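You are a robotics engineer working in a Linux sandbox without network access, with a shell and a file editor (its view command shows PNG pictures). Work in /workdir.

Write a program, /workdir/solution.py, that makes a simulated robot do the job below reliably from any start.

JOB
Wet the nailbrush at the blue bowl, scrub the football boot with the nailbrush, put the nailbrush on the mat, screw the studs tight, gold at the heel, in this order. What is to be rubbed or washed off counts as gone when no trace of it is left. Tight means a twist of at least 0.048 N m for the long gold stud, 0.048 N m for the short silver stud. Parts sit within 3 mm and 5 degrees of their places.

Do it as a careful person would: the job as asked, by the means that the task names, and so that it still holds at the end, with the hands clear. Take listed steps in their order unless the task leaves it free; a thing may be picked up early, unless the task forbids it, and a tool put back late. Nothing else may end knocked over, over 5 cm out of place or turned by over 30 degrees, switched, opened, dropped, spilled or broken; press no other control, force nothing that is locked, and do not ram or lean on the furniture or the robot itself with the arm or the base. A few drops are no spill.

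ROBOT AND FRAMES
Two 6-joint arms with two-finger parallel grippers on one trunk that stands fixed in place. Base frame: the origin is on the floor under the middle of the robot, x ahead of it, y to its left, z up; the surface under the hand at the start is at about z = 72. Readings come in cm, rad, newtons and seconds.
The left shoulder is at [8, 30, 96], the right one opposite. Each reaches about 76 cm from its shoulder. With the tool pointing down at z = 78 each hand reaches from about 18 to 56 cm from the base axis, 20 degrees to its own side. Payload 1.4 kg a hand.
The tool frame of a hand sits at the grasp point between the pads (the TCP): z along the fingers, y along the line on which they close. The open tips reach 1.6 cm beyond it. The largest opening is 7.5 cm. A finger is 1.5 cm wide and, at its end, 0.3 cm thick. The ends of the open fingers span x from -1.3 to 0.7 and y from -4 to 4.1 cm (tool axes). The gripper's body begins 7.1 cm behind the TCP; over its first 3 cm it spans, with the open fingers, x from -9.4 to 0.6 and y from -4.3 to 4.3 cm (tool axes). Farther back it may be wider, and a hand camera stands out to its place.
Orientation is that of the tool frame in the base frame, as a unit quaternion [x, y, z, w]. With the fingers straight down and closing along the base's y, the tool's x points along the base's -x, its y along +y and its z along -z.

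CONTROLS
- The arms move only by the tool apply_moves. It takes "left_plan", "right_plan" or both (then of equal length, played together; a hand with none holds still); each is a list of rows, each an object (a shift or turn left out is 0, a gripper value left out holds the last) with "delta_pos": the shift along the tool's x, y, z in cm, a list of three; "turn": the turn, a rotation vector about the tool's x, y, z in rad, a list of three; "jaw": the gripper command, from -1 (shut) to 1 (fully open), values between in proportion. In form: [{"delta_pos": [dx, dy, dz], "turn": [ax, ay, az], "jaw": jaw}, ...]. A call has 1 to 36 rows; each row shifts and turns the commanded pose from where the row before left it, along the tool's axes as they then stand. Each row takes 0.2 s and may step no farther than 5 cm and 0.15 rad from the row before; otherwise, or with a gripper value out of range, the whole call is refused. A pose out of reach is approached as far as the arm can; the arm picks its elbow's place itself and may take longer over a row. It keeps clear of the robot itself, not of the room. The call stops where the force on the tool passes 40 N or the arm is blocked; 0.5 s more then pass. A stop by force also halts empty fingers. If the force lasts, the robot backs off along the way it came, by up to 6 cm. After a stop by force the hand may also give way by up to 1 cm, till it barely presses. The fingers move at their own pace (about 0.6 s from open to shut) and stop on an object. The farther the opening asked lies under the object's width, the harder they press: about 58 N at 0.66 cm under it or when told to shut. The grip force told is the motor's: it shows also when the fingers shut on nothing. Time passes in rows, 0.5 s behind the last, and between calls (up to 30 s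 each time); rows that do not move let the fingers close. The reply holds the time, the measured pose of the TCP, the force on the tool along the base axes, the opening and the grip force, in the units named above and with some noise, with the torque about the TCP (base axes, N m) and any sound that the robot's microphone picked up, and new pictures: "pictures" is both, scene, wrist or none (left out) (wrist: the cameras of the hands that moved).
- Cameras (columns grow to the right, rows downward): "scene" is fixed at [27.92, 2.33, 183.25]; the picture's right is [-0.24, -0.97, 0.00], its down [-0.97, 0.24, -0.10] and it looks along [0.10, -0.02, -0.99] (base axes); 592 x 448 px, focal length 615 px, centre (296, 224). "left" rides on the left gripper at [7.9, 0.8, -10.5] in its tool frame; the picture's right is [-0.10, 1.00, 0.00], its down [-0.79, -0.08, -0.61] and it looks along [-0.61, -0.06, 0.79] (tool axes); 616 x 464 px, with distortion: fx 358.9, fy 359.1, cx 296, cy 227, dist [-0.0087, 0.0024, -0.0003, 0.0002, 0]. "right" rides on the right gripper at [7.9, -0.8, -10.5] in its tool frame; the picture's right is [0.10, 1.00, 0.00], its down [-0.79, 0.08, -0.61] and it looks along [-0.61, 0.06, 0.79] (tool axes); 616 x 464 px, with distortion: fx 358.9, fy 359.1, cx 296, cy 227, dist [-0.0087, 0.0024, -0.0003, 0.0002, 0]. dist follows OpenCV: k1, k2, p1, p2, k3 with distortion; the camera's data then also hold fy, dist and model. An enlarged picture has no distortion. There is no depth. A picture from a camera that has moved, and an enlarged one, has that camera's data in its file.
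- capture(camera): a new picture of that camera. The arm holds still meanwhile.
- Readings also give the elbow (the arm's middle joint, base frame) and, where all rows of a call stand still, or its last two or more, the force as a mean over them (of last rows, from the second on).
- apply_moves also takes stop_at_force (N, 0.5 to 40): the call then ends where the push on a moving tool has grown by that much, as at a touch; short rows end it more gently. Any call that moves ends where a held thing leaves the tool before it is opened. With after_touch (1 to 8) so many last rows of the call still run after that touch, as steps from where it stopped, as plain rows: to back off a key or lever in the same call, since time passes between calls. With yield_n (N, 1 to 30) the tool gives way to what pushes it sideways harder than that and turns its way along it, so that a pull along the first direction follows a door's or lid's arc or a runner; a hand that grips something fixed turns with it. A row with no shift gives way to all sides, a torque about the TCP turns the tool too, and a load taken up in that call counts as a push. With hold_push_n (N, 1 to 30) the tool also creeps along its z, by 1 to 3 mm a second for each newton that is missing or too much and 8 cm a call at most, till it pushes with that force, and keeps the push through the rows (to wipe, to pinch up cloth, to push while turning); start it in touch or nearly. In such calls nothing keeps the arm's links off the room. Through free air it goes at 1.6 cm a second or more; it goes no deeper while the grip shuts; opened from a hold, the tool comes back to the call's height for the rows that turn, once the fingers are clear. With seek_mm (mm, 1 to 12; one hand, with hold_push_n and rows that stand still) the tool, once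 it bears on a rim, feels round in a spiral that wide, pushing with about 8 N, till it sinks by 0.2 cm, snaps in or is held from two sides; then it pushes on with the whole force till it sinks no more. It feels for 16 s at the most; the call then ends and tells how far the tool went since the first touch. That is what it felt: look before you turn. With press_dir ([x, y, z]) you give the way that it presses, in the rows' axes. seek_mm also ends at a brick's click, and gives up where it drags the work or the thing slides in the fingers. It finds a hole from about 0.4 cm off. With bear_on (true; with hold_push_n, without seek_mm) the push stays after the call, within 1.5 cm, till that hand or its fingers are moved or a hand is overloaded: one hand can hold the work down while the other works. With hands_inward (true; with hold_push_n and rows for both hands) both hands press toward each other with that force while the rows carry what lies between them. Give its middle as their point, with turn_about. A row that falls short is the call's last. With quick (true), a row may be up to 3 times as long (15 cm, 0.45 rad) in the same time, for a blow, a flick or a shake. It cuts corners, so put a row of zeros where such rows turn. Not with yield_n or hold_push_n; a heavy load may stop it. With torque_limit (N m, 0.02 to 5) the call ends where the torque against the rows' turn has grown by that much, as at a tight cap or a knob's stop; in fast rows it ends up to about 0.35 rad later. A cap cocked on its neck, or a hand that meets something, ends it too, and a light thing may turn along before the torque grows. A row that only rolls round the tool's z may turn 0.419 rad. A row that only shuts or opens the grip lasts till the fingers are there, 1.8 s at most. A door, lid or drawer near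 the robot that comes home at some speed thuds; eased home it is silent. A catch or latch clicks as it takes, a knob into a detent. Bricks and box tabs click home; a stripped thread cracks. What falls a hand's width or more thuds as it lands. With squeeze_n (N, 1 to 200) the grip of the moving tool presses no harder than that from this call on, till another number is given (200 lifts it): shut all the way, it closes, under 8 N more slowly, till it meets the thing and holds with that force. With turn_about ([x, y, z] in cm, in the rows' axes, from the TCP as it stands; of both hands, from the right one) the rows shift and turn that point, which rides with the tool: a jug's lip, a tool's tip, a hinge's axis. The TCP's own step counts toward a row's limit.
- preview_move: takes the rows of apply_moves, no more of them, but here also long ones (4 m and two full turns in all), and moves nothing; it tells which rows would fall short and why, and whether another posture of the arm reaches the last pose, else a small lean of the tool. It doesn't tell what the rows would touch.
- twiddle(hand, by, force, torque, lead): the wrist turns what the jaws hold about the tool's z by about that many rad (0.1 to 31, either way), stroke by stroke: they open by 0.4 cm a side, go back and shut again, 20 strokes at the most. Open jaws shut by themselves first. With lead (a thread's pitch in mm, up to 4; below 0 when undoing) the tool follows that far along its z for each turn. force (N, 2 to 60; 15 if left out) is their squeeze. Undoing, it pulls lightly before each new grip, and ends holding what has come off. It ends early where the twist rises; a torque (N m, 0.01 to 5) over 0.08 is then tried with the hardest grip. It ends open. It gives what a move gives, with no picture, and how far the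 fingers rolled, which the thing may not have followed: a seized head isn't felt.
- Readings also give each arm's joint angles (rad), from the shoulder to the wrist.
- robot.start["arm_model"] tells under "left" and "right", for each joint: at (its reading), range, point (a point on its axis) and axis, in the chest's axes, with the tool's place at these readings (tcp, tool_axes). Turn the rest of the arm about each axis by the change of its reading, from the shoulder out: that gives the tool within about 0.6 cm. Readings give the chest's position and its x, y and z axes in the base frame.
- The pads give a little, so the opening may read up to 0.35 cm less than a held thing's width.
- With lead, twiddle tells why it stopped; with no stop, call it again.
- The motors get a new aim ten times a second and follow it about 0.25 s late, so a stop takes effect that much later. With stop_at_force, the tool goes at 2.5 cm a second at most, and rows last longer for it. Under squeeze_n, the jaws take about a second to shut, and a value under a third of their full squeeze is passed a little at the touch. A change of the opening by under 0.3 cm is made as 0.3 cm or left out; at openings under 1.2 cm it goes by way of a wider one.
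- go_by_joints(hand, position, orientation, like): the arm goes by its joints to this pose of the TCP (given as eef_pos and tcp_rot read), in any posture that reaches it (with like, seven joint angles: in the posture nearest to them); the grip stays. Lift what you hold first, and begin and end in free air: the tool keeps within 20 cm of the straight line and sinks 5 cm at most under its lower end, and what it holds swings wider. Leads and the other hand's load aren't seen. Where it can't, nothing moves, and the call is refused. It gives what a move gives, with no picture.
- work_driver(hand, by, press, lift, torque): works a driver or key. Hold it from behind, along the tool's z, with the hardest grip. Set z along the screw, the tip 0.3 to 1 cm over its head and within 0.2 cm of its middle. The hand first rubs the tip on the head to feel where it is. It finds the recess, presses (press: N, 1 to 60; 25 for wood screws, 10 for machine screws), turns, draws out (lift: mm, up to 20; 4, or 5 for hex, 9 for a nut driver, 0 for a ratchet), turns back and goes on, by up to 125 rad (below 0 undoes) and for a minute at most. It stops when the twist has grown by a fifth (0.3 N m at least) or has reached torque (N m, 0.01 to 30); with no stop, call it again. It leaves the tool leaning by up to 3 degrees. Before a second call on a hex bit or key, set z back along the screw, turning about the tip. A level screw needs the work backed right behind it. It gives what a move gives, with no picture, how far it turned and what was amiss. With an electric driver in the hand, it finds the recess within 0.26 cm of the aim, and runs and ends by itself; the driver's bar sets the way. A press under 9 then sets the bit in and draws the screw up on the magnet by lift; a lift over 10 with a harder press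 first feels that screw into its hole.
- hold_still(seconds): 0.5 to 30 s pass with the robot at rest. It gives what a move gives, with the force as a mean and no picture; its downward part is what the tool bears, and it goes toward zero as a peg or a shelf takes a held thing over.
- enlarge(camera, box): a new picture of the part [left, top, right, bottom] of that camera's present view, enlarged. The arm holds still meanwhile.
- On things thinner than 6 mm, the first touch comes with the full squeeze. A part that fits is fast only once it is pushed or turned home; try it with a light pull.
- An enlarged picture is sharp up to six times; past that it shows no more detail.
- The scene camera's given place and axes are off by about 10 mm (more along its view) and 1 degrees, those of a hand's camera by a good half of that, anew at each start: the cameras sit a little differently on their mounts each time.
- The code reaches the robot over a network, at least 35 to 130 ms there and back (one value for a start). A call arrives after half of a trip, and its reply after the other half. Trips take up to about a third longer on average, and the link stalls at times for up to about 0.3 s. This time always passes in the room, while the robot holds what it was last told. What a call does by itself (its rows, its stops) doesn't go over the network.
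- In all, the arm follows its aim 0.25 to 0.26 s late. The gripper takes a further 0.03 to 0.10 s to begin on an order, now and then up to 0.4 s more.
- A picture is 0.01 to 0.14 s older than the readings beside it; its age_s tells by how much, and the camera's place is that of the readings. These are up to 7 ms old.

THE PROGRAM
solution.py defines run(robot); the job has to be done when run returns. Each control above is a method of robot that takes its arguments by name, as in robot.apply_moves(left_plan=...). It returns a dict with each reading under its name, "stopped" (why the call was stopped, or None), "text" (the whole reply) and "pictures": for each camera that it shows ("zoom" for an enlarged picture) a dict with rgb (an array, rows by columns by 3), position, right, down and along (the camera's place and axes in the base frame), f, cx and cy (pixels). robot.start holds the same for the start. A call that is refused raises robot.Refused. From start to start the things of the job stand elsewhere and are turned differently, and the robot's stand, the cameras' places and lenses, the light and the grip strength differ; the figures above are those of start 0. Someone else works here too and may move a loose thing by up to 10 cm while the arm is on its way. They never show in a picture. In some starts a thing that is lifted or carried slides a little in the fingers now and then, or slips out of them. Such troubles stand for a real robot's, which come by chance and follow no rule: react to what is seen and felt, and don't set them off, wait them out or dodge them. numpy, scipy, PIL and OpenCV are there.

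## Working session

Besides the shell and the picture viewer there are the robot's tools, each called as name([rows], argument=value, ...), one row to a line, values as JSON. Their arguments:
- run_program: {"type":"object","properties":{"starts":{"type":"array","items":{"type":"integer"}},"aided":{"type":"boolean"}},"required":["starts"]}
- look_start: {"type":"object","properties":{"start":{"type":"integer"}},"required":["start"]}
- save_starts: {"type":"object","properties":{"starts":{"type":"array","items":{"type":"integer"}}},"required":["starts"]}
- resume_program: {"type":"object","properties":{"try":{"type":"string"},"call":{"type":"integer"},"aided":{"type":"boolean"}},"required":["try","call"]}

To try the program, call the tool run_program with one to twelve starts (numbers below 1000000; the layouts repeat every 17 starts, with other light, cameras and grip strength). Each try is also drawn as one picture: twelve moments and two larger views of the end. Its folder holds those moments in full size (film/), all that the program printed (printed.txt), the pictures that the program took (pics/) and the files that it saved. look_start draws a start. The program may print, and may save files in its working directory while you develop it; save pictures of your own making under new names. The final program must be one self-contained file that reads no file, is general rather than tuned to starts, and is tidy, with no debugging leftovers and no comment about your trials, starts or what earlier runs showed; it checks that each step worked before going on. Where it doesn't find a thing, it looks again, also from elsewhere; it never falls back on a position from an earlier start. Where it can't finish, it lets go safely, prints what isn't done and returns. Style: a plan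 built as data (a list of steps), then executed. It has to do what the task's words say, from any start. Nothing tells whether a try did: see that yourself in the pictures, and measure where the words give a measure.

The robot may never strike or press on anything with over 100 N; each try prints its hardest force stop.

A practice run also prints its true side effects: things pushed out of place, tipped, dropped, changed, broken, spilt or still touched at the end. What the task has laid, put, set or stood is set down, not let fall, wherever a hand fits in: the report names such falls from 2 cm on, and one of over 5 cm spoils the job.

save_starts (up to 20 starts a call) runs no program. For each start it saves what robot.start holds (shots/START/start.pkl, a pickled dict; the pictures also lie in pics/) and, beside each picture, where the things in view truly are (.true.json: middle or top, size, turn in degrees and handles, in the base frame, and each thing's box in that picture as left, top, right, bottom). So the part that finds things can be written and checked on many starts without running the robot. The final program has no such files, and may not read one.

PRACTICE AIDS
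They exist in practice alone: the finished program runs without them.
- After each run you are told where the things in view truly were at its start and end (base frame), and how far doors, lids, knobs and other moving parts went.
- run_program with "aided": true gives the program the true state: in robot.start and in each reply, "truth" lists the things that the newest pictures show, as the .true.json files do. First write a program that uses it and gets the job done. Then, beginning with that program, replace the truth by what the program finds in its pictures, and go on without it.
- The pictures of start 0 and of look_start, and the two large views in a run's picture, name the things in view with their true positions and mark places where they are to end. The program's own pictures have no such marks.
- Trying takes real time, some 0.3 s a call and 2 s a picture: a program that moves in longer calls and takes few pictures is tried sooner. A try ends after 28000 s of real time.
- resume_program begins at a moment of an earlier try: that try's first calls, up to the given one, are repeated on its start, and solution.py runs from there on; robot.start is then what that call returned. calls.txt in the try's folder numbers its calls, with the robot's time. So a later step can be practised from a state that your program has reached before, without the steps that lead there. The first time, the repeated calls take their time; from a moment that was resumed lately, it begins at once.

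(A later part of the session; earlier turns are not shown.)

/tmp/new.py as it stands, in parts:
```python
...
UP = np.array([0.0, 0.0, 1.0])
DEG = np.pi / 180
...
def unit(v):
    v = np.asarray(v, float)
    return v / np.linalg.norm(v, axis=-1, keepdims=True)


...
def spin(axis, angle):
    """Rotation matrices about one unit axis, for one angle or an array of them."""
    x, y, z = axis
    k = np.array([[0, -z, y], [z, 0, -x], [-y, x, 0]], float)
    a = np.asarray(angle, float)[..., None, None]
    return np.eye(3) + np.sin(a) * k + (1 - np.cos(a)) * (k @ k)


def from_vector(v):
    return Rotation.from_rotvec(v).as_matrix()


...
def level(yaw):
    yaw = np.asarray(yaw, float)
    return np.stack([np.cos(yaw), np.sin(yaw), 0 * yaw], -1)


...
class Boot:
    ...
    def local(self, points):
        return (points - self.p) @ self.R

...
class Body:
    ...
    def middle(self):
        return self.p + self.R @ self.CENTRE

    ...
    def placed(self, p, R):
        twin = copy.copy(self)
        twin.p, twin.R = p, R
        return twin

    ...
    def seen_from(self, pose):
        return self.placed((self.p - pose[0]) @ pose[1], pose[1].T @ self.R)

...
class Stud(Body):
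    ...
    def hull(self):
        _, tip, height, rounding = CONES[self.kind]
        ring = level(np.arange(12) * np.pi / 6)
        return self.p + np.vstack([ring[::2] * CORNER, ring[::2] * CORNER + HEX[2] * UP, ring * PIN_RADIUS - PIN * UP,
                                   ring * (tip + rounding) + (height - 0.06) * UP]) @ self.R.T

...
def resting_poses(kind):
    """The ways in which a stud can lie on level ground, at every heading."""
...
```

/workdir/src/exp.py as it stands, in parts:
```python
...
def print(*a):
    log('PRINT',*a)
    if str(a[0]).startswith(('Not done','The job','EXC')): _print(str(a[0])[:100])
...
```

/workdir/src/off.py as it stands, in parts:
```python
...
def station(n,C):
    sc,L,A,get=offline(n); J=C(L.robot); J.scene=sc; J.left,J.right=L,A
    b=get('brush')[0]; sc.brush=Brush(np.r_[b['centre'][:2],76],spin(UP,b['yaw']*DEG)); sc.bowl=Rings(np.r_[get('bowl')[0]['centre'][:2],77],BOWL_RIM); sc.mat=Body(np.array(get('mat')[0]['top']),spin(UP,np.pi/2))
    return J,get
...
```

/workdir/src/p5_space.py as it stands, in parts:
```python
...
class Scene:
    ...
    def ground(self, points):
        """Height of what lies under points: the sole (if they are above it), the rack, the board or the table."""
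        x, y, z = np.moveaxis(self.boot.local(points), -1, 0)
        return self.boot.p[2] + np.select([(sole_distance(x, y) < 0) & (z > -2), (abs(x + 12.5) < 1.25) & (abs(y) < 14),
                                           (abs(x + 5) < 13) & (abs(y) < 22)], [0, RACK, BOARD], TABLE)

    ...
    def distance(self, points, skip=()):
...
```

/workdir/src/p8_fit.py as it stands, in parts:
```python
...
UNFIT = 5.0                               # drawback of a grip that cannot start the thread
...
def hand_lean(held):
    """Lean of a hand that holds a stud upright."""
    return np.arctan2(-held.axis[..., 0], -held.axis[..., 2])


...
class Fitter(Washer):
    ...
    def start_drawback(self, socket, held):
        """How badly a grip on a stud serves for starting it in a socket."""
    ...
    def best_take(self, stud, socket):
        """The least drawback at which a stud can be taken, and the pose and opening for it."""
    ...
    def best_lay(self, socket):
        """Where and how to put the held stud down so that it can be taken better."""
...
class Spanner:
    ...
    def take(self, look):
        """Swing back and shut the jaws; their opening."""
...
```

```bash
cd /tmp; cat > /tmp/fz.py <<'EOF'
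import os; os.environ['OMP_NUM_THREADS']='1'; os.environ['OPENBLAS_NUM_THREADS']='1'
exec(open('/workdir/src/off.py').read())
import builtins; print=builtins.print
np.set_printoptions(precision=1,suppress=True,linewidth=160)
seed=int(sys.argv[1]); rng=np.random.default_rng(seed); t0=time.time()
def settle(stud,sc):
    # fall to the nearest rest, about a level axis
    rests=[0 ,37,90,109 if stud.kind=='gold' else 120,180]; t=stud.tilt/DEG
    r=37 if t<65 else 90 if t<100 else rests[3] if t<158 else 180
    ax=np.cross(UP,stud.axis); ax=unit(ax) if np.linalg.norm(ax)>0.02 else level(rng.uniform(0,6.3))
    R=spin(ax,(r-t)*DEG)@stud.R; m=stud.middle
    s=stud.placed(m-R@stud.CENTRE,R); s.p=s.p+(sc.ground(s.middle)-s.hull()[:,2].min())*UP; return s
while time.time()-t0<float(sys.argv[2]):
    n=int(rng.integers(17)); J,get=station(n,Worker); L=J.left; sc=J.scene; sc.searched=True
    studs=[]
    for t in get('gold')+get('silver'):
        kind='gold' if 'gold' in t['name'] else 'silver'
        P=list(resting_poses(kind)); g=P[rng.integers(len(P))]
        c=np.array(t['centre']); g.p=g.p+c*[1,1,0]+sc.ground(c)*UP; studs.append(g)
    k=int(rng.integers(len(studs))); st=studs[k]
    tilt,roll=[(180,0),(180,0),(109 if st.kind=='gold' else 120,30),(90,30)][rng.integers(4)]
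    m=st.middle+np.r_[rng.normal(size=2)*rng.choice([0,3]),0]
    st.R=spin(UP,rng.uniform(0,6.3))@spin((0,1,0),tilt*DEG)@spin(UP,roll*DEG); st.p=m-st.R@st.CENTRE; st.p=st.p+(sc.ground(st.middle)-st.hull()[:,2].min())*UP
    sc.studs=studs
    if sc.distance(st.middle[None]+0.6*UP,(st,))[0]<0.9: continue
    socket=0 if st.kind=='gold' else 3; log='L%d %s t%d at %s:'%(n,st.kind,tilt,sc.boot.local(st.middle)[:2]); res='LOOP'
    for it in range(12):
        d,grip,op=J.best_take(st,socket)
        if grip is None: res='NOTAKE'; break
        J.tried.append(grip)
        held=st.seen_from(grip); R=from_vector(rng.normal(size=3)*[1,4,1]*DEG)@held.R
        held=held.placed(held.middle+rng.normal(size=3)*[0.2,0.03,0.12]-R@held.CENTRE,R)
        L.held=held; L.pose=lambda g=grip:g; sc.studs.remove(st)
        log+=' take(%.1f hl%.0f)'%(d,hand_lean(held)/DEG)
        if J.start_drawback(socket,held)<UNFIT: res='ok'; break
        try: lay=J.best_lay(socket)
        except Trouble: res='NOLAY'; break
        log+=' lay(t%.0f)'%(lay.tilt/DEG); L.held=None
        st=settle(lay,sc); sc.studs.append(st)
    print(res,log,flush=True)
EOF
(python3 /tmp/fz.py 1 400 > /tmp/fz1.txt 2>&1 &); python3 /tmp/fz.py 2 400 > /tmp/fz2.txt 2>&1; sleep 25; cat /tmp/fz1.txt /tmp/fz2.txt | cut -c1-260
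```

```text
ok L8 silver t180 at [-15.6 -13. ]: take(8.3 hl146) lay(t120) take(6.4 hl87) lay(t40) take(0.4 hl41)
ok L4 silver t180 at [ -9.4 -16.4]: take(8.2 hl-162) lay(t120) take(7.4 hl110) lay(t90) take(6.0 hl70) lay(t40) take(0.4 hl45)
ok L14 gold t90 at [-17.1  12.1]: take(7.7 hl66) lay(t40) take(0.9 hl39)
ok L16 gold t109 at [-13.7  -4.3]: take(7.9 hl126) lay(t90) take(6.6 hl65) lay(t40) take(0.9 hl36)
ok L1 gold t90 at [-12.2  -1.7]: take(7.6 hl119) lay(t90) take(6.7 hl56) lay(t40) take(0.9 hl52)
ok L12 silver t180 at [-21.8  -5.7]: take(7.6 hl170) lay(t120) take(6.5 hl97) lay(t90) take(6.0 hl78) lay(t40) take(0.4 hl37)
ok L10 silver t90 at [-11.7 -16.5]: take(7.5 hl-45) lay(t40) take(1.7 hl41)
ok L6 gold t180 at [-19.4  -4.6]: take(8.6 hl-174) lay(t140) take(6.2 hl68) lay(t40) take(0.4 hl50)
ok L9 silver t180 at [-9.9 -5.7]: take(8.5 hl-150) lay(t120) take(7.3 hl108) lay(t90) take(6.1 hl82) lay(t40) take(0.4 hl34)
ok L2 gold t90 at [-8.6 -1.1]: take(8.8 hl62) lay(t40) take(1.0 hl39)
ok L2 gold t180 at [-17.1   9. ]: take(7.6 hl155) lay(t109) take(6.3 hl106) lay(t90) take(6.1 hl88) lay(t40) take(0.5 hl44)
ok L16 gold t109 at [-12.5   7.5]: take(7.8 hl-70) lay(t90) take(7.4 hl-41) lay(t40) take(1.7 hl48)
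ok L11 gold t180 at [-22.2   6.8]: take(7.5 hl171) lay(t140) take(6.2 hl74) lay(t40) take(0.5 hl48)
ok L15 silver t180 at [-15.8 -17. ]: take(7.6 hl153) lay(t120) take(6.6 hl106) lay(t90) take(6.0 hl55) lay(t0) take(6.6 hl16) lay(t0) take(1.0 hl46)
ok L15 silver t120 at [-8.9  5.2]: take(9.3 hl98) lay(t90) take(6.7 hl61) lay(t40) take(0.9 hl50)
ok L9 silver t180 at [-9.  -8.5]: take(8.3 hl-133) lay(t120) take(7.1 hl87) lay(t40) take(0.4 hl44)
ok L7 gold t180 at [-15.9   5.8]: take(8.0 hl-169) lay(t140) take(6.3 hl93) lay(t40) take(0.5 hl41)
ok L12 silver t120 at [-20.5  -3.1]: take(7.6 hl121) lay(t120) take(7.0 hl102) lay(t90) take(6.7 hl67) lay(t40) take(0.9 hl47)
ok L0 gold t180 at [-9.6  6.7]: take(8.4 hl-121) lay(t90) take(6.7 hl58) lay(t40) take(0.4 hl37)
ok L3 silver t90 at [-10.1  23.6]: take(8.1 hl-49) lay(t40) take(1.7 hl44)
ok L14 gold t109 at [-21.5  -2.7]: take(7.7 hl85) lay(t40) take(0.9 hl36)
ok L5 silver t180 at [-13.7  15.4]: take(8.1 hl157) lay(t120) take(6.5 hl94) lay(t90) take(6.0 hl56) lay(t40) take(0.4 hl45)
ok L6 silver t90 at [-13.6 -16.5]: take(7.6 hl94) lay(t40) take(0.9 hl49)
ok L6 gold t180 at [-13.3  -3. ]: take(7.8 hl-178) lay(t140) take(6.3 hl76) lay(t40) take(0.4 hl49)
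ok L13 silver t180 at [-15.1 -13.9]: take(8.5 hl139) lay(t90) take(6.0 hl68) lay(t40) take(0.4 hl40)
ok L6 silver t180 at [-12.2   6. ]: take(8.2 hl147) lay(t120) take(6.4 hl88) lay(t40) take(0.5 hl48)
ok L15 gold t90 at [-7.9 14. ]: take(14.6 hl120) lay(t85) take(6.8 hl57) lay(t40) take(1.0 hl50)
ok L9 gold t90 at [-15.3   8.1]: take(9.4 hl124) lay(t90) take(6.8 hl89) lay(t40) take(1.1 hl49)
ok L4 gold t180 at [-6.1 18. ]: take(7.9 hl-177) lay(t140) take(6.3 hl87) lay(t40) take(0.5 hl40)
ok L15 silver t90 at [-3.6 17.9]: take(7.4 hl-47) lay(t40) take(1.7 hl48)
ok L13 silver t90 at [-6.2 19. ]: take(6.8 hl92) lay(t40) take(0.9 hl42)
ok L7 gold t90 at [-16.7  -4.2]: take(7.4 hl54) lay(t0) take(6.0 hl11) lay(t0) take(0.6 hl42)
ok L0 gold t90 at [-9.6  6.7]: take(16.8 hl125) lay(t90) take(6.7 hl65) lay(t40) take(0.9 hl40)
ok L9 silver t120 at [-19.   18.7]: take(9.9 hl-78) lay(t40) take(1.6 hl39)
ok L16 silver t180 at [ -9.9 -11.9]: take(8.6 hl-140) lay(t120) take(7.1 hl84) lay(t40) take(0.4 hl45)
ok L6 silver t90 at [-12.5   2.5]: take(7.1 hl109) lay(t90) take(6.7 hl79) lay(t40) take(1.0 hl40)
ok L11 silver t180 at [-10.4 -17. ]: take(8.3 hl-157) lay(t140) take(7.1 hl88) lay(t40) take(0.5 hl34)
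ok L11 silver t120 at [-14.2 -21.8]: take(7.8 hl-73) lay(t40) take(1.6 hl42)
ok L7 gold t180 at [-16.2   5.2]: take(7.7 hl-174) lay(t140) take(6.3 hl93) lay(t40) take(0.5 hl41)
ok L6 gold t109 at [-20.    5.6]: take(9.0 hl107) lay(t90) take(6.7 hl48)
ok L2 silver t120 at [-17.1   1.8]: take(7.5 hl129) lay(t90) take(6.7 hl78) lay(t90) take(6.6 hl55) lay(t40) take(0.9 hl37)
ok L14 silver t180 at [-16.   18.7]: take(7.5 hl154) lay(t120) take(6.6 hl104) lay(t90) take(6.1 hl74) lay(t40) take(0.4 hl43)
ok L15 silver t180 at [-10.9 -16. ]: take(7.6 hl162) lay(t120) take(6.5 hl98) lay(t90) take(6.0 hl51)
ok L3 silver t120 at [-17.1  18. ]: take(7.8 hl98) lay(t90) take(6.7 hl64) lay(t40) take(0.9 hl42)
ok L0 silver t180 at [-14.2  17.9]: take(7.5 hl144) lay(t90) take(6.0 hl61) lay(t40) take(0.4 hl39)
ok L14 silver t180 at [-13.4  -2. ]: take(8.0 hl-159) lay(t120) take(7.4 hl115) lay(t90) take(6.1 hl59) lay(t40) take(0.4 hl40)
ok L16 silver t90 at [-16.3   9.2]: take(6.9 hl89) lay(t40) take(0.9 hl40)
ok L4 silver t120 at [-15.8 -13.1]: take(8.8 hl146) lay(t90) take(6.6 hl80) lay(t90) take(6.7 hl68) lay(t40) take(0.9 hl45)
ok L7 silver t120 at [-21.2  15.4]: take(8.2 hl-69) lay(t40) take(1.6 hl43)
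ok L3 silver t180 at [ -1.7 -15.2]: take(8.6 hl154) lay(t120) take(6.5 hl86) lay(t40) take(0.4 hl45)
ok L6 silver t120 at [-12.2  16.6]: take(8.1 hl-71) lay(t90) take(7.3 hl55) lay(t0) take(3.3 hl31)
ok L11 silver t90 at [-11.4  -4.9]: take(7.4 hl122) lay(t90) take(6.7 hl52)
ok L7 gold t180 at [-18.1  -2. ]: take(8.3 hl174) lay(t140) take(6.2 hl74) lay(t40) take(0.4 hl47)
ok L15 silver t90 at [-9.9 -2.8]: take(17.4 hl-102) lay(t92) take(6.7 hl79) lay(t40) take(1.0 hl37)
ok L1 gold t109 at [-17.5  -4.5]: take(8.0 hl-61) lay(t40) take(1.6 hl48) lay(t0) take(1.7 hl47)
ok L1 gold t90 at [-19.7  -4.6]: take(8.7 hl-53) lay(t40) take(1.6 hl39)
ok L9 silver t120 at [-20.7   0.6]: take(8.8 hl-73) lay(t40) take(1.6 hl37)
ok L10 silver t120 at [-8.2  2.8]: take(8.3 hl96) lay(t90) take(6.7 hl59) lay(t40) take(1.0 hl42)
ok L1 silver t120 at [-12.1   5.5]: take(7.6 hl147) lay(t90) take(6.7 hl80) lay(t40) take(1.0 hl41)
ok L1 gold t180 at [-17.5  -1.4]: take(7.6 hl173) lay(t140) take(6.3 hl74) lay(t40) take(0.4 hl39)
ok L16 silver t90 at [-15.7  -3.3]: take(7.8 hl-47) lay(t40) take(1.7 hl47)
ok L1 gold t90 at [-17.5  10.6]: take(6.9 hl80) lay(t40) take(0.9 hl37)
ok L16 silver t120 at [-19.5  10.2]: take(9.0 hl-112) lay(t90) take(7.3 hl57) lay(t40) take(0.9 hl41)
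ok L16 silver t120 at [-17.9   2.7]: take(7.9 hl114) lay(t90) take(6.7 hl60) lay(t40) take(0.9 hl45) lay(t0) take(2.9 hl31)
ok L7 gold t180 at [-16.6  -2.7]: take(7.6 hl151) lay(t109) take(6.2 hl80) lay(t40) take(0.4 hl39)
ok L4 gold t109 at [-15.1  -3.4]: take(11.3 hl107) lay(t90) take(6.6 hl73) lay(t40) take(1.0 hl47)
ok L13 silver t180 at [-8.4 20.3]: take(7.8 hl174) lay(t120) take(6.5 hl106) lay(t90) take(6.1 hl66) lay(t40) take(0.4 hl48)
ok L14 silver t180 at [-16.8 -10.6]: take(7.7 hl170) lay(t120) take(6.6 hl99) lay(t90) take(6.0 hl68) lay(t40) take(0.4 hl40)
ok L14 silver t120 at [-16.4  23.8]: take(9.3 hl-85) lay(t90) take(7.4 hl60) lay(t40) take(0.9 hl42)
ok L2 silver t90 at [-15.1  -3.4]: take(7.4 hl98) lay(t90) take(6.7 hl77) lay(t40) take(0.9 hl39)
ok L13 silver t120 at [-5.4 18.9]: take(7.9 hl-68) lay(t40) take(1.7 hl52)
ok L1 silver t90 at [ -6.9 -15.1]: take(16.5 hl-39) lay(t90) take(7.0 hl53)
ok L2 silver t180 at [-5.2 19.9]: take(7.9 hl-170) lay(t140) take(6.6 hl114) lay(t90) take(6.1 hl66) lay(t40) take(0.4 hl42)
ok L9 gold t90 at [-19.1  -2.1]: take(16.3 hl-39) lay(t89) take(7.3 hl95) lay(t40) take(1.0 hl43)
ok L1 silver t180 at [ -8.  -16.8]: take(7.8 hl-168) lay(t140) take(6.5 hl104) lay(t90) take(6.0 hl55) lay(t0) take(6.0 hl8) lay(t0) take(1.1 hl43)
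ok L14 gold t180 at [-10.8  14.4]: take(7.8 hl143) lay(t90) take(6.1 hl70) lay(t40) take(0.4 hl43)
ok L3 gold t90 at [-16.5  10.5]: take(7.1 hl96) lay(t90) take(6.7 hl67) lay(t40) take(0.9 hl47)
ok L4 silver t90 at [-15.  -13.9]: take(9.1 hl-61) lay(t40) take(1.7 hl33)
ok L0 silver t120 at [ -7.5 -18.2]: take(8.1 hl147) lay(t120) take(7.0 hl91) lay(t90) take(6.7 hl72) lay(t40) take(0.9 hl39)
ok L4 silver t120 at [-12.5  -7.5]: take(7.7 hl82) lay(t40) take(0.9 hl42)
ok L15 silver t90 at [-5.4 17.6]: take(7.8 hl-48) lay(t40) take(1.7 hl38)
ok L9 gold t180 at [-15.8  -6.3]: take(7.9 hl-177) lay(t140) take(6.5 hl104) lay(t90) take(6.1 hl64) lay(t40) take(0.5 hl43)
ok L3 gold t180 at [-9.5 -5.4]: take(8.4 hl-124) lay(t109) take(6.9 hl77) lay(t40) take(0.4 hl38)
ok L8 gold t180 at [-22.5  -2.4]: take(7.4 hl165) lay(t109) take(6.3 hl84) lay(t40) take(0.4 hl34)
ok L12 silver t180 at [-17.6   5.9]: take(7.8 hl-175) lay(t140) take(6.5 hl96) lay(t90) take(6.0 hl73) lay(t40) take(0.4 hl37)
ok L16 gold t180 at [-8.8 -0.7]: take(8.3 hl-134) lay(t109) take(7.0 hl83) lay(t40) take(0.4 hl45)
ok L5 gold t180 at [-10.2  -5.6]: take(8.5 hl-144) lay(t109) take(7.1 hl91) lay(t40) take(0.4 hl42)
ok L6 silver t180 at [-16.7  13. ]: take(7.8 hl-174) lay(t140) take(6.4 hl83) lay(t40) take(0.5 hl45)
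ok L0 gold t180 at [-9.6  6.7]: take(8.3 hl-128) lay(t109) take(6.9 hl69) lay(t40) take(0.4 hl38)
ok L12 silver t90 at [-27.8  -3.6]: take(8.0 hl-87) lay(t90) take(7.3 hl56) lay(t40) take(0.9 hl44)
ok L6 silver t90 at [-19.2 -10. ]: take(7.8 hl-45) lay(t40) take(1.7 hl38)
ok L8 gold t90 at [-16.6  -1.5]: take(7.3 hl54) lay(t40) take(0.9 hl40)
ok L15 gold t180 at [-7.9  1.6]: take(8.8 hl145) lay(t90) take(6.1 hl81) lay(t40) take(0.4 hl38)
ok L4 gold t90 at [-13.7  -4.6]: take(7.8 hl-40) lay(t0) take(1.5 hl41)
ok L12 silver t180 at [-17.6   5.9]: take(7.8 hl-180) lay(t140) take(6.5 hl90) lay(t40) take(0.5 hl48)
ok L10 silver t180 at [-23.8  19.8]: take(7.5 hl153) lay(t120) take(6.5 hl89) lay(t40) take(0.5 hl43)
ok L0 gold t90 at [-19.6  -4.2]: take(16.6 hl87) lay(t89) take(6.7 hl70) lay(t40) take(0.9 hl40)
ok L5 silver t180 at [-17.3  -7.2]: take(7.7 hl174) lay(t120) take(6.5 hl92) lay(t40) take(0.4 hl40)
ok L14 silver t90 at [-17.3   8.7]: take(7.6 hl-35) lay(t40) take(1.7 hl48)
ok L3 silver t180 at [-13.5  11.2]: take(7.8 hl152) lay(t120) take(6.5 hl83) lay(t40) take(0.4 hl37)
ok L2 gold t180 at [-16.5  11.7]: take(7.7 hl-175) lay(t140) take(6.3 hl91) lay(t40) take(0.5 hl49)
ok L1 gold t109 at [-17.5  10.6]: take(7.2 hl114) lay(t90) take(6.7 hl60) lay(t40) take(0.9 hl40)
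ok L0 silver t180 at [-12.5   2.5]: take(7.8 hl151) lay(t120) take(6.5 hl88) lay(t40) take(0.4 hl45)
ok L3 gold t109 at [-10.3  -7.3]: take(12.4 hl-118) lay(t90) take(7.3 hl51) lay(t40) take(0.9 hl47)
ok L4 silver t180 at [-24.1  18.9]: take(7.5 hl159) lay(t120) take(6.5 hl100) lay(t90) take(6.1 hl69) lay(t40) take(0.4 hl46)
ok L4 silver t180 at [-25.   18.6]: take(7.5 hl140) lay(t120) take(6.6 hl103) lay(t90) take(6.1 hl70) lay(t40) take(0.4 hl40)
NOTAKE L16 gold t109 at [-6.2 -0.3]:
ok L1 silver t120 at [ -9.7 -11.2]: take(10.6 hl125) lay(t90) take(6.7 hl86) lay(t40) take(0.9 hl43)
ok L4 silver t180 at [-14.8   3.2]: take(8.4 hl-129) lay(t90) take(6.9 hl83) lay(t40) take(0.4 hl44)
ok L13 gold t109 at [-15.9   0.9]: take(7.2 hl126) lay(t90) take(6.6 hl64) lay(t40) take(1.0 hl42)
ok L3 silver t90 at [-14.6 -11.8]: take(16.7 hl134) lay(t93) take(6.8 hl80) lay(t40) take(0.9 hl47)
ok L16 silver t180 at [-18.6   7.4]: take(10.0 hl-161) lay(t120) take(7.4 hl121) lay(t90) take(5.9 hl60) lay(t40) take(0.4 hl51)
ok L13 silver t120 at [-13.9 -18.3]: take(8.2 hl118) lay(t90) take(6.6 hl71) lay(t40) take(0.9 hl41)
ok L8 silver t120 at [-19.2 -10.6]: take(10.4 hl120) lay(t90) take(6.7 hl53)
ok L8 silver t120 at [-13.1 -12.8]: take(7.8 hl-71) lay(t90) take(7.3 hl49)
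ok L4 silver t180 at [-29.4  22. ]: take(7.5 hl141) lay(t90) take(6.0 hl73) lay(t40) take(0.4 hl41)
ok L16 silver t180 at [-19.5  10.2]: take(8.0 hl175) lay(t120) take(6.5 hl89) lay(t40) take(0.4 hl45)
ok L9 gold t180 at [-19.8  -4.4]: take(7.9 hl-178) lay(t140) take(6.5 hl112) lay(t90) take(6.2 hl92) lay(t40) take(0.5 hl40)
ok L3 silver t180 at [-14.7  16.7]: take(7.7 hl133) lay(t90) take(6.0 hl52)
ok L6 silver t180 at [-19.8  -9.5]: take(7.9 hl174) lay(t120) take(6.6 hl103) lay(t90) take(6.0 hl53)
ok L7 silver t90 at [-13.8 -19.3]: take(7.4 hl-37) lay(t0) take(1.1 hl40)
ok L5 silver t120 at [-17.3  -7.2]: take(7.0 hl87) lay(t40) take(0.9 hl41)
ok L4 gold t90 at [-7.8 14.4]: take(9.0 hl-54) lay(t40) take(1.8 hl45)
ok L15 silver t180 at [-13.4 -15.3]: take(7.7 hl152) lay(t120) take(6.5 hl98) lay(t90) take(6.0 hl53)
ok L1 gold t180 at [-17.5  10.6]: take(7.7 hl-176) lay(t140) take(6.5 hl68) lay(t40) take(0.4 hl45)
ok L13 gold t180 at [-19.2   0.6]: take(8.2 hl-178) lay(t140) take(6.3 hl82) lay(t40) take(0.5 hl47)
ok L9 silver t90 at [-16.3 -10.2]: take(7.4 hl-44) lay(t40) take(1.7 hl36)
ok L14 silver t120 at [-14.4  -9.9]: take(8.5 hl146) lay(t120) take(7.2 hl111) lay(t90) take(6.7 hl72) lay(t40) take(0.9 hl49)
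ok L4 silver t180 at [-22.9  19.7]: take(7.5 hl153) lay(t120) take(6.5 hl99) lay(t90) take(6.0 hl56) lay(t40) take(0.4 hl49)
ok L15 silver t180 at [-7.9 -4.8]: take(8.7 hl155) lay(t120) take(6.6 hl106) lay(t90) take(6.0 hl52)
ok L4 silver t90 at [-12.9  -5.6]: take(7.6 hl-32) lay(t0) take(6.5 hl12) lay(t0) take(1.7 hl47)
ok L13 gold t90 at [-13.2  -6. ]: take(7.6 hl64) lay(t40) take(1.0 hl43) lay(t0) take(2.3 hl39)
ok L14 silver t180 at [-16.9  -4.5]: take(7.7 hl149) lay(t120) take(6.6 hl102) lay(t90) take(6.1 hl72) lay(t40) take(0.4 hl38)
ok L0 gold t109 at [-21.2  -7.5]: take(8.3 hl108) lay(t90) take(6.7 hl55) lay(t40) take(0.9 hl48)
ok L10 silver t120 at [-17.1  -8. ]: take(7.8 hl122) lay(t90) take(6.8 hl86) lay(t40) take(1.1 hl44)
ok L4 silver t180 at [-14.8   3.2]: take(8.7 hl-125) lay(t90) take(6.7 hl64) lay(t40) take(0.4 hl34)
ok L15 silver t90 at [-13.4 -15.3]: take(6.9 hl60) lay(t40) take(0.9 hl47)
ok L2 gold t180 at [-17.1   9. ]: take(7.7 hl177) lay(t140) take(6.3 hl93) lay(t40) take(0.5 hl41)
ok L0 silver t180 at [-16.4  19.6]: take(7.4 hl147) lay(t120) take(6.4 hl81) lay(t40) take(0.4 hl50)
ok L15 silver t180 at [-3.6 17.9]: take(7.6 hl154) lay(t120) take(6.6 hl113) lay(t90) take(6.2 hl73) lay(t40) take(0.5 hl42)
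ok L3 gold t180 at [-16.5  10.5]: take(7.7 hl-174) lay(t140) take(6.3 hl70) lay(t40) take(0.4 hl36)
ok L11 silver t90 at [-9.9  3.3]: take(17.0 hl-46) lay(t90) take(6.9 hl93) lay(t40) take(1.0 hl39)
ok L5 silver t180 at [-19.4  -6.7]: take(8.8 hl180) lay(t140) take(7.0 hl94) lay(t90) take(6.7 hl91) lay(t40) take(0.9 hl44)
ok L9 silver t180 at [-14.9 -12.2]: take(8.7 hl-135) lay(t120) take(7.1 hl83) lay(t40) take(0.4 hl40)
ok L4 silver t120 at [-15.8 -13.1]: take(9.0 hl-74) lay(t40) take(1.7 hl51)
ok L4 silver t120 at [-14.  -15.8]: take(8.8 hl-70) lay(t90) take(7.3 hl64) lay(t40) take(0.9 hl35)
ok L12 silver t120 at [-21.3  -3.2]: take(7.2 hl118) lay(t90) take(6.7 hl74) lay(t40) take(0.9 hl42)
ok L15 gold t180 at [-16.1   2.8]: take(7.9 hl-175) lay(t140) take(6.4 hl102) lay(t90) take(6.0 hl51)
ok L5 silver t120 at [-9.8  3.7]: take(8.1 hl-71) lay(t90) take(7.3 hl61) lay(t40) take(0.9 hl42)
ok L11 silver t180 at [ -9.2 -17.1]: take(8.0 hl-169) lay(t140) take(6.5 hl89) lay(t40) take(0.4 hl43)
ok L9 gold t109 at [-19.1  -2.1]: take(7.9 hl-56) lay(t40) take(1.7 hl37)
ok L16 silver t180 at [-18.9  -0.1]: take(10.4 hl-168) lay(t140) take(7.1 hl86) lay(t40) take(0.4 hl41)
ok L8 silver t120 at [-19.2 -10.6]: take(9.0 hl108) lay(t90) take(6.7 hl58) lay(t40) take(0.9 hl49)
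ok L9 silver t180 at [-15.3   0.3]: take(8.4 hl-126) lay(t120) take(7.1 hl82) lay(t40) take(0.4 hl44)
ok L4 gold t90 at [-15.1  -3.4]: take(9.3 hl-37) lay(t0) take(1.8 hl46)
```

```bash
cd /workdir; for s in 177 178 179 184 186; do echo == $s; cat runs/040_start$s/printed.txt; tail -1 runs/040_start$s/calls.txt; done; for s in 180 181 183 185 187 192; do tail -1 runs/040_start$s/calls.txt; done; cat src/p7_wash.py; cat /tmp/pm.py
```

```text
== 177
screw a silver stud tight in the near middle socket: stopped in row 5 (left hand): the force on the tool passed its limit at 48 N (the readings are from after the stop); the commanded pose is now the measured one
The job is done.
1435 2890.2 s apply_moves
== 178
screw a silver stud tight in the far toe socket: the stud is not where it was
The job is done.
1256 2542.9 s apply_moves
== 179
screw a silver stud tight in the far toe socket: the stud is not where it was
The job is done.
1483 2731.5 s apply_moves
== 184
screw a gold stud tight in the far heel socket: the stud does not get tight
screw a gold stud tight in the near heel socket: the stud does not get tight
The job is done.
1525 2796.7 s apply_moves
== 186
wet the brush at the bowl: the right arm cannot reach there
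The job is done.
1373 2690.8 s apply_moves
1587 2951.2 s apply_moves
1300 2580.5 s apply_moves
1337 2610.3 s apply_moves
1469 2839.4 s apply_moves
1159 2406.9 s apply_moves
1304 2585.3 s apply_moves


# ---------------------------------------------------------------- washing

PINCH = np.array([0, 0, 0.8])             # the point between the pads that goes to the middle of the brush's back
DIP = 3.5                                 # how far the bristles go below the rim
SOLE_LANES, SOLE_ENDS = (0.0, 1.0, -1.0), (-10.2, 11.7)
SCRUB_FORCE, SCRUB_DRAG = 3.0, 0.4        # N, and the share of it that moves the brush along


def standing_brush(foot, yaw, pitch=0.0):
    R = spin(UP, yaw) @ spin((0, 1, 0), pitch)
    return Brush(foot + BRUSH[2] * R[:, 2], R)


def raised(pose, height, up=UP):
    return pose[0] + height * up, pose[1]


def brush_grips(brush):
    """Tool poses that take a brush from above, each with its drawback: across its back, or from back to bristles."""
    if abs(brush.R[2, 1]) > abs(brush.axis[2]):
        up, centre, rises = brush.R[:, 1], brush.p - BRUSH[2] / 2 * brush.axis, (0.2, 0.7)
    else:
        up, centre, rises = brush.axis, brush.middle, (-0.15,) if brush.axis[2] > 0 else (0.2, 0.6)
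    up = up * np.sign(up[2])
    for end, lean, shift, rise in itertools.product((1, -1), np.arange(-10, 61, 5) * DEG, (0, -1.5, -3, -4), rises):
        along = end * brush.R[:, 0]
        R = np.array([along, np.cross(up, along), up]).T @ attitude(0, lean)
        drawback = -0.25 * shift + 1.2 * max(0, abs(lean - 0.65) - 0.15) + rise - rises[0]
        yield (centre + rise * up + shift * along - R @ PINCH, R), drawback


def squared(held):
    """A brush in the tool's frame as the shut jaws leave it; held across its back, with its x pointing away from the wrist."""
    across = np.array([0, 1.0, 0])
    if abs(held.axis[1]) > 0.7:
        along, axis = unit(held.R[:, 0] * (1 - across)), across * np.sign(held.axis[1])
        return held.placed(held.p * (1 - across) + BRUSH[2] / 2 * axis, np.array([along, np.cross(axis, along), axis]).T)
    axis = unit(held.axis * (1 - across))
    return held.placed(held.p * (1 - across), np.array([np.cross(across, axis), across, axis]).T)


def usable(held):
    """Whether a brush is held with its bristles free and away from the hand."""
    return held.axis[2] < -0.1


def firm(held):
    """Whether the pads still cover enough of the brush's back."""
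    return (PINCH - held.middle) @ held.axis < 0.4


class Washer(Surveyor):
    """Wets the brush, scrubs the sole and puts the brush away."""

    def __init__(self, robot):
        super().__init__(robot)
        self.known = {}

    # -- plans

    def best_setting(self, arm, held, places, lift, opening=BRUSH[1], skip=()):
        """Of some (brush, drawback) pairs the one that an arm reaches with most ease, and that ease."""
        skip = (self.scene.brush, *skip)
        poses = [held.holder(brush) for brush, _ in places]
        room = np.min([self.scene.room(arm, [raised(pose, up) for pose in poses], opening, skip) for up in (-0.3, lift)], 0)
        ease = np.where(room > 0.15, np.minimum(room, 1.2) + 2 - [drawback for _, drawback in places], -1.0)
        return places[ease.argmax()][0], ease.max()

    def dips(self, arm):
        bowl = self.scene.bowl
        for turn, pitch in itertools.product(np.arange(-45, 46, 15) * DEG, np.array([0, -5, -10, 5]) * DEG):
            brush = standing_brush(bowl.p - DIP * UP, heading(bowl.p - arm.base) + turn, pitch)
            yield brush.placed(brush.p + (bowl.p - brush.middle) * [1, 1, 0], brush.R), 0.2 * abs(turn) + 6 * abs(pitch)

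    def stows(self):
        mat = self.scene.mat
        for turn, along in itertools.product(np.arange(-180, 180, 10) * DEG, np.arange(-4, 4.1, 1.0)):
            reach = abs(spin(UP, turn)[:2, :2]) @ BRUSH[:2] / 2 + [abs(along), 0]
            yield (standing_brush(mat.p + along * mat.R[:, 0], heading(mat.R[:, 0]) + turn),
                   0.15 * abs(along) + 0.6 * np.clip(reach + 1.0 - MAT / 2, 0, None).sum())

    def lanes(self, arm, held):
        """The heading at which an arm scrubs the whole sole with most ease, and that ease."""
        boot = self.scene.boot
        ends = boot.world([(x, y, 0) for x in SOLE_LANES[1:] for y in SOLE_ENDS])
        yaws = heading(boot.p - arm.base) + np.arange(-60, 61, 10) * DEG
        poses = [raised(held.holder(standing_brush(end, yaw)), up) for yaw in yaws for end in ends for up in (-0.3, 2.5)]
        room = self.scene.room(arm, poses, BRUSH[1], (self.scene.brush,)).reshape(len(yaws), -1).min(1)
        ease = np.where(room > 0.15, np.minimum(room, 1.2) + 2 - 0.5 * abs(np.sin(yaws - boot.yaw)), -1.0)
        return yaws[ease.argmax()], ease.max()

    def ease(self, arm, held, use):
        """How well a grip serves a use: one of the arm's own, or (the arm to take over, its uses)."""
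        if use == "pass":
            return self.best_pass(arm, held)[0]
        if use == "dip":
            return self.best_setting(arm, held, list(self.dips(arm)), 7)[1]
        if use == "stow":
            return self.best_setting(arm, held, list(self.stows()), 3, 6.0)[1]
        if use == "scrub":
            return self.lanes(arm, held)[1]
        return self.best_setting(arm, held, self.relays(*use), 3, 6.0)[1]

    def best_grip(self, arm, brush, uses):
        """The grip (pose and opening) on a brush that serves some uses best, and how well."""
        grips, best = list(brush_grips(brush)), (None, -1.0)
        for opening in (FULL_OPENING, 5.4):
            room = np.min([self.scene.room(arm, [raised(pose, up) for pose, _ in grips], min(opening, 7.0), (self.scene.brush,))
                           for up in (0, 2, 4)], 0)
            worth = np.where(room > 0.15, np.minimum(room, 1.2) + 2 - [drawback for _, drawback in grips], -1.0)
            for i in np.argsort(-worth):
                if worth[i] <= max(best[1], 0):
                    break
                held, ease = squared(brush.seen_from(grips[i][0])), worth[i]
                for use in uses if usable(held) else ["pass"]:
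                    if ease > best[1]:
                        key = arm.side, use, *np.round(np.r_[held.p, held.axis], 1)
                            self.known[key] = self.ease(arm, held, use)
                        ease = min(ease, self.known[key] - grips[i][1])
                best = max(best, ((grips[i][0], opening), ease), key=lambda b: b[1])
            if best[1] > 0:
                break
        return best

    def best_pass(self, giver, held):
        """How the other hand best takes a brush over in the air: the ease, the brush there, and the brush in that hand."""
        taker, scene, model = self.other(giver), self.scene, standing_brush(np.zeros(3), 0.0)
        giving, spheres = held.holder(model), np.vstack([hand_spheres(width, taker.mount[0][1]) for width in (BRUSH[1], 6.5)])
        solids = hand_solids(giving, BRUSH[1]) + hand_solids(giving, 5.5) + wrist_solids(giving)
        grips = []
        for (p, R), drawback in brush_grips(model):
            gap = min((solid_distance(p + up * UP + spheres[:, :3] @ R.T, solids) - spheres[:, 3]).min() for up in (0, 3))
            grips += [((p, R), min(gap, 1.2) + 2 - drawback)] if gap > 0.4 else []
        angles = np.arange(-180, 180, 22.5) * DEG
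        turns = spin(UP, angles)[:, None, None] @ spin((0, 1, 0), [-0.5, 0, 0.5])[:, None] @ spin((1, 0, 0), angles)
        turns = turns.reshape(-1, 3, 3)
        places = scene.boot.world(list(itertools.product((-15, -7, 1), (-30, -22, -14, -6), (-3, 3, 9))))
        places, turns = np.repeat(places, len(turns), 0), np.tile(turns, (len(places), 1, 1))

        def postures(arm, pose, chosen):
            return arm.joints(places[chosen] + turns[chosen] @ pose[0], turns[chosen] @ pose[1])

        def roomy(arm, poses, chosen):
            for pose in poses:
                chosen = chosen[arm.chain.margin(postures(arm, pose, chosen)) > 0.06]
            return chosen

        best = -1.0, None, None
        reached = roomy(giver, (giving, raised(giving, -6, giving[1][:, 2])), np.arange(len(places)))
        for grip, worth in sorted(grips, key=lambda grip: -grip[1])[:12:2]:
            chosen = roomy(taker, (grip, raised(grip, 4)), reached) if worth > best[0] else []
            if len(chosen):
                chosen = chosen[np.argsort(places[chosen, 2], kind="stable")][::1 + len(chosen) // 200]
                mine, theirs = postures(giver, giving, chosen), postures(taker, grip, chosen)
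                links = giver.chain.forward(mine)[2][:, 2:, None] - taker.chain.forward(theirs)[2][:, None, 2:]
                room = np.min([scene.clearance(giver, mine, 5.5, held, (scene.brush,)) - 2,
                               scene.clearance(taker, theirs, 6.5, None, (scene.brush,)) - 2,
                               np.linalg.norm(links, axis=3).min((1, 2)) - 20], 0)
                margin = np.minimum(giver.chain.margin(mine), taker.chain.margin(theirs))
                drawback = 0.04 * (places[chosen, 2] - scene.table - 11) + 3 * np.clip(0.2 - margin, 0, 1)
                ease = np.where(room > 0, worth - drawback, -1.0)
                i = chosen[ease.argmax()]
                best = max(best, (ease.max(), model.carried((places[i], turns[i])), model.seen_from(grip)), key=lambda b: b[0])
        return best

    def relays(self, taker, uses):
        """Places on the sole, or else on the mat, from which an arm can take the brush over for its uses."""
        if (taker, uses) not in self.known:
            scene, places = self.scene, []
            feet = [(scene.boot.world([0, y, 0]), 0.0) for y in (-8, -5)]
            feet += [(scene.mat.p + y * scene.mat.R[:, 0], 0.5) for y in (-3, 0, 3)]
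            for (foot, drawback), yaw in itertools.product(feet, np.arange(-90, 90, 15) * DEG):
                brush = standing_brush(foot, yaw)
                ease = self.best_grip(taker, brush, uses)[1]
                places += [(standing_brush(foot, yaw + end), 3.2 - ease + drawback if ease > 0 else 9) for end in (0, np.pi)]
            self.known[taker, uses] = places
        return self.known[taker, uses]

    # -- handling

    def lost_brush(self, arm):
        """Whether the brush has left a hand; if so, take it to lie below and get the hand out of the way."""
        if not isinstance(arm.held, Brush) or abs(arm.opening - BRUSH[1]) < 0.6:
            return False
        brush, arm.held, self.scene.searched = arm.load(), None, False
        self.scene.brush = standing_brush(np.r_[brush.middle[:2], self.scene.ground(brush.middle)], heading(brush.R[:, 0]))
        arm.set_opening(5.4)
        arm.rise(np.clip(self.scene.brush.p[2] + 6 - arm.pose()[0][2], 0.5, 6))
        return True

    def feel_brush(self, arm):
        """Make sure that the brush is still in the hand, and see how it has turned or slid there; the picture."""
        view = arm.view(self.robot.capture(camera=arm.side)["pictures"][arm.side])
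        if self.lost_brush(arm):
            raise Trouble("the brush left the hand")
        (p, R), guess, closing = arm.pose(), arm.load(), abs(arm.held.R[1]) > 0.7
        silhouettes = [Silhouette(view, guess.middle, radius=12)]
        doubts = [np.r_[np.where(closing, 0.02, slide), np.where(closing, 0.1, 0.003)] for slide in (0.005, 0.3)]
        seen, slid = (fit_brush(guess, silhouettes, doubt, p + R @ PINCH) for doubt in doubts)
        seen = slid if slid.score > seen.score + 0.02 else seen
        self.scene.brush, arm.held = None, squared(seen.seen_from(arm.pose())) if seen.score > 0.5 else arm.held
        return view

    def grasp_brush(self, arm, pose, opening, up=UP):
        """Come down on the brush along a direction, and shut the jaws on it."""
        scene, held = self.scene, self.scene.brush.seen_from(pose)
        arm.set_opening(opening)
        scene.travel(arm, raised(pose, 4, up))
        for height in (0.8, 0):
            if not self.see_brush(arm) or np.linalg.norm(held.holder(scene.brush)[0] - pose[0]) > 2.5:
                raise Trouble("the brush is not where it was")
            arm.line(raised(held.holder(scene.brush), height, up), step=1.2)
        self.see_brush(arm)
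        arm.set_opening(0, rest=6, squeeze_n=60)
        if abs(arm.opening - BRUSH[1]) > 0.6:
            arm.set_opening(opening, rest=4)
            arm.line(raised(arm.pose(), 4, up), step=1.2)
            raise Trouble("the jaws missed the brush")
        arm.held, scene.brush = squared(scene.brush.seen_from(arm.pose())), None

    def take_brush(self, arm, grip):
        self.grasp_brush(arm, *grip)
        arm.rise(3)
        self.feel_brush(arm)

    def pass_brush(self, giver):
        """Have the other hand take a brush that is held the wrong way round."""
        taker, scene = self.other(giver), self.scene
        _, brush, held = self.best_pass(giver, giver.held)
        if brush is None:
            raise Trouble("the brush cannot be passed from hand to hand")
        self.park(taker)
        scene.travel(giver, giver.held.holder(brush))
        giver.relax()
        self.feel_brush(giver)
        scene.brush = giver.load()
        self.grasp_brush(taker, held.holder(scene.brush), 6.5, scene.brush.axis)
        giver.held = None
        giver.set_opening(5.5, rest=4)
        giver.line(raised(giver.pose(), -6, giver.pose()[1][:, 2]), step=1.2)
        self.park(giver)

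    def set_brush(self, arm, place):
        self.scene.travel(arm, raised(arm.held.holder(place), 3))
        self.feel_brush(arm)
        arm.line(raised(arm.held.holder(place), -0.6), step=0.8, rest=2)
        arm.relax()
        brush, arm.held = arm.load(), None
        self.scene.brush = standing_brush(np.r_[brush.foot[:2], place.foot[2]], heading(brush.R[:, 0]))
        arm.set_opening(6.0, rest=3)
        arm.rise(4)
        arm.set_opening(FULL_OPENING)

    def pick_brush(self, choices):
        """Find the brush and take it by the first of some choices that can be had: a hand, and lists of uses for its grip."""
        scene = self.scene

        def choose():
            for hand, wanted in choices:
                grips = [self.best_grip(hand, scene.brush, uses) for uses in wanted]
                grip, ease = grips[0] if grips[0][1] > max(0, grips[-1][1] - 0.6) else grips[-1]
                if ease > 0:
                    return hand, grip
            return (self.left if scene.brush.p[1] > 0 else self.right), None

        looker = self.find_brush(choose()[0])
        among_studs = box_distance(scene.boot.local(scene.brush.middle), *STUD_AREA) < 5
        if among_studs and scene.brush.p[2] < scene.boot.p[2] and not scene.searched:
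            self.survey()
            looker = None
        hand, grip = choose()
        if hand is not looker:
            self.find_brush(hand)
            hand, grip = choose()
        if grip is None:
            raise Trouble("the brush cannot be taken")
        self.park(self.other(hand))
        self.take_brush(hand, grip)

    def hold_brush(self, arm, use, wish=()):
        """Get the brush into a hand in a grip that serves a use, and if it can be, a further one."""
        other, options, relay = self.other(arm), [(use, *wish), (use,)], [((arm, (use,)),)]
        for _ in range(8):
            holder = arm if arm.held else other if other.held else None
            if holder is None:
                self.pick_brush([(arm, options), (other, relay), (arm, relay)])
                continue
            self.feel_brush(holder)
            if not usable(holder.held):
                self.pass_brush(holder)
                continue
            if holder is arm and firm(arm.held) and self.ease(arm, arm.held, use) > 0:
                return
            choices = [self.best_setting(holder, holder.held, self.relays(arm, uses), 3, 6.0) for uses in options]
            place, ease = choices[0] if choices[0][1] > choices[1][1] - 0.6 else choices[1]
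            if ease <= 0:
                raise Trouble("there is no place to pass the brush on")
            self.park(self.other(holder))
            self.set_brush(holder, place)
        raise Trouble("no grip on the brush will serve")

    # -- steps

    def wet_brush(self):
        arm, scene = self.right, self.scene
        if not self.left.held:
            self.locate(arm, "bowl")
        self.hold_brush(arm, "dip", [(self.left, ("scrub",))])
        self.park(self.left)
        place = self.best_setting(arm, arm.held, list(self.dips(arm)), 7)[0]
        for height in (7.5, 4.5):
            bowl = scene.bowl.p
            scene.travel(arm, raised(arm.held.holder(place), height))
            dry = self.feel_brush(arm)
            dry.solids.append(arm.load().solid())
            if not self.see_bowl(dry, 1.0) or np.linalg.norm(scene.bowl.p - bowl) > 2.5:
                raise Trouble("the bowl is not where it was")
            place = place.placed(place.p + scene.bowl.p - bowl, place.R)
        pose, before = arm.held.holder(place), bristle_tone(dry, arm.load())
        for depth in (0, 0.4):
            arm.line(raised(pose, 4), step=1)
            arm.settle(raised(pose, 4), PINCH, (0.15, 0.15, 0.3), tries=2)
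            arm.line(raised(pose, -depth), step=0.6, rest=12)
            under = scene.bowl.p[2] - arm.load().foot[2] > DIP - 0.3
            arm.line(raised(pose, 4.5), step=0.6, rest=12)
            if bristle_tone(self.feel_brush(arm), arm.load()) < 0.85 * before or (under and depth):
                return
        raise Trouble("the bristles did not get wet")

    def mud_left(self, arm):
        """Area (square cm) of the sole that looks stained from every side; a shadow moves with the hand."""
        boot, grain = self.scene.boot, 0.1
        local = np.stack(np.meshgrid(np.arange(-5.5, 5.5, grain), np.arange(-12, 12.5, grain), [0], indexing="ij"), -1)[:, :, 0]
        bare = sole_distance(local[..., 0], local[..., 1]) < -1.1
        bare &= np.linalg.norm(local[..., None, :] - SOCKETS, axis=-1).min(-1) > 1.3
        points, stained, used = boot.world(local), bare.copy(), []
        while len(used) < 4 and stained.sum() > 10:
            doubtful = points[stained][::1 + stained.sum() // 150]
            shown = self.visit(arm, doubtful, (22, 27, 33), used)
            part = doubtful[shown] if shown.any() else doubtful
            view = arm.zoom((part.min(0) + part.max(0)) / 2, 1.4 * np.linalg.norm(np.ptp(part, axis=0)) + 8)
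            seen = view.shows(points.reshape(-1, 3), [arm.load().solid()]).reshape(bare.shape)
            seen = (bare & ndimage.binary_erosion(seen, iterations=7, border_value=1)).astype(np.float32)
            tone = np.log(view.colours(points, grain).mean(-1) + 5)
            tone = cv2.GaussianBlur(tone * seen, (0, 0), 2) / np.maximum(cv2.GaussianBlur(seen, (0, 0), 2), 1e-6)
            clean = cv2.erode(cv2.dilate(tone * seen, np.ones((31, 31))) + 9 * (1 - seen), np.ones((31, 31)))
            stained &= (seen == 0) | (clean - tone > 0.03)
        return stained.sum() * grain ** 2

    def scrub_round(self, arm, force):
        self.hold_brush(arm, "scrub", ["stow"])
        self.park(self.right)
        boot, yaw = self.scene.boot, self.lanes(arm, arm.held)[0]

        def at(x, y, height=0.0):
            return raised(arm.held.holder(standing_brush(boot.world([x, y, 0]), yaw)), height)

        self.scene.travel(arm, at(0, 0, 2.5))
        self.feel_brush(arm)
        if not firm(arm.held):
            raise Trouble("the brush has slid in the fingers")
        arm.resync()
        poses = between(arm.pose(), at(0, 0), 0.8)
        forces = [np.zeros(3)] * len(poses)
        for x, y in [*itertools.product(SOLE_LANES * 3, SOLE_ENDS), (0, 0)]:
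            stroke = between(poses[-1], at(x, y), 2.2)
            forces += [force * (SCRUB_DRAG * unit(stroke[-1][0] - poses[-1][0]) - UP)] * len(stroke)
            poses += stroke
        arm.push(poses + between(poses[-1], at(0, 0, 2.5), 0.9), forces + [np.zeros(3)] * 4, arm.held.foot)
        self.feel_brush(arm)

    def scrub(self):
        """Scrub till no mud shows, and one round more; wet the brush again if the mud stays."""
        arm, force, mud = self.left, SCRUB_FORCE, np.inf
        for _ in range(5):
            self.scrub_round(arm, force)
            before, mud = mud, self.mud_left(arm)
            if mud <= 0.1:
                return self.scrub_round(arm, force)
            if mud > 0.6 * before:
                force = min(1.2 * force, 1.45 * SCRUB_FORCE)
        self.wet_brush()
        raise Trouble("some mud is left")

    def stow_brush(self):
        arm = self.left if self.left.held and self.ease(self.left, self.left.held, "stow") > 2 else self.right
        self.hold_brush(arm, "stow")
        self.locate(arm, "mat")
        self.set_brush(arm, self.best_setting(arm, arm.held, list(self.stows()), 3, 6.0)[0])
        if not self.brush_on_mat(arm):
            raise Trouble("the brush is not on the mat")

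    def brush_on_mat(self, arm):
        self.find_brush(arm)
        brush, mat = self.scene.brush, self.scene.mat
        return rectangle(MAT)(*((brush.spheres()[:, :3] - mat.p) @ mat.R).T[:2]).max() <= 0

    def check_brush(self):
        """See that the brush still lies on the mat, and put it back if it does not."""
        if not (self.left.held or self.right.held):
            self.locate(self.right, "mat")
            if self.brush_on_mat(self.right):
                return
        self.stow_brush()


def bristle_tone(view, brush):
    """Brightness of the bristles at the near end of a held brush, against that of its back."""
    def tone(low, high):
        y, z = np.meshgrid(np.linspace(-1, 1, 60), np.linspace(low, high, 20))
        return np.percentile(view.colours(brush.p + np.stack([0 * y - 4.7, y, z], -1) @ brush.R.T, 0.02)[..., 0], 70)

    return tone(-3.1, -2.4) / tone(-1.3, -0.6)
import glob,sys,json,subprocess
def picmap(run):
    calls=[(int(l.split()[0]),float(l.split()[1])) for l in open(run+'/calls.txt') if l.split() and l.split()[-1] in('capture','enlarge')]
    fs=[f for f in sorted(glob.glob(run+'/pics/*.png'),key=lambda f:int(f.split('/')[-1].split('_')[0])) if not f.split('/')[-1].startswith('000')]
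    assert len(calls)==len(fs),(len(calls),len(fs))
    return {c:f for (c,t),f in zip(calls,fs)}
```

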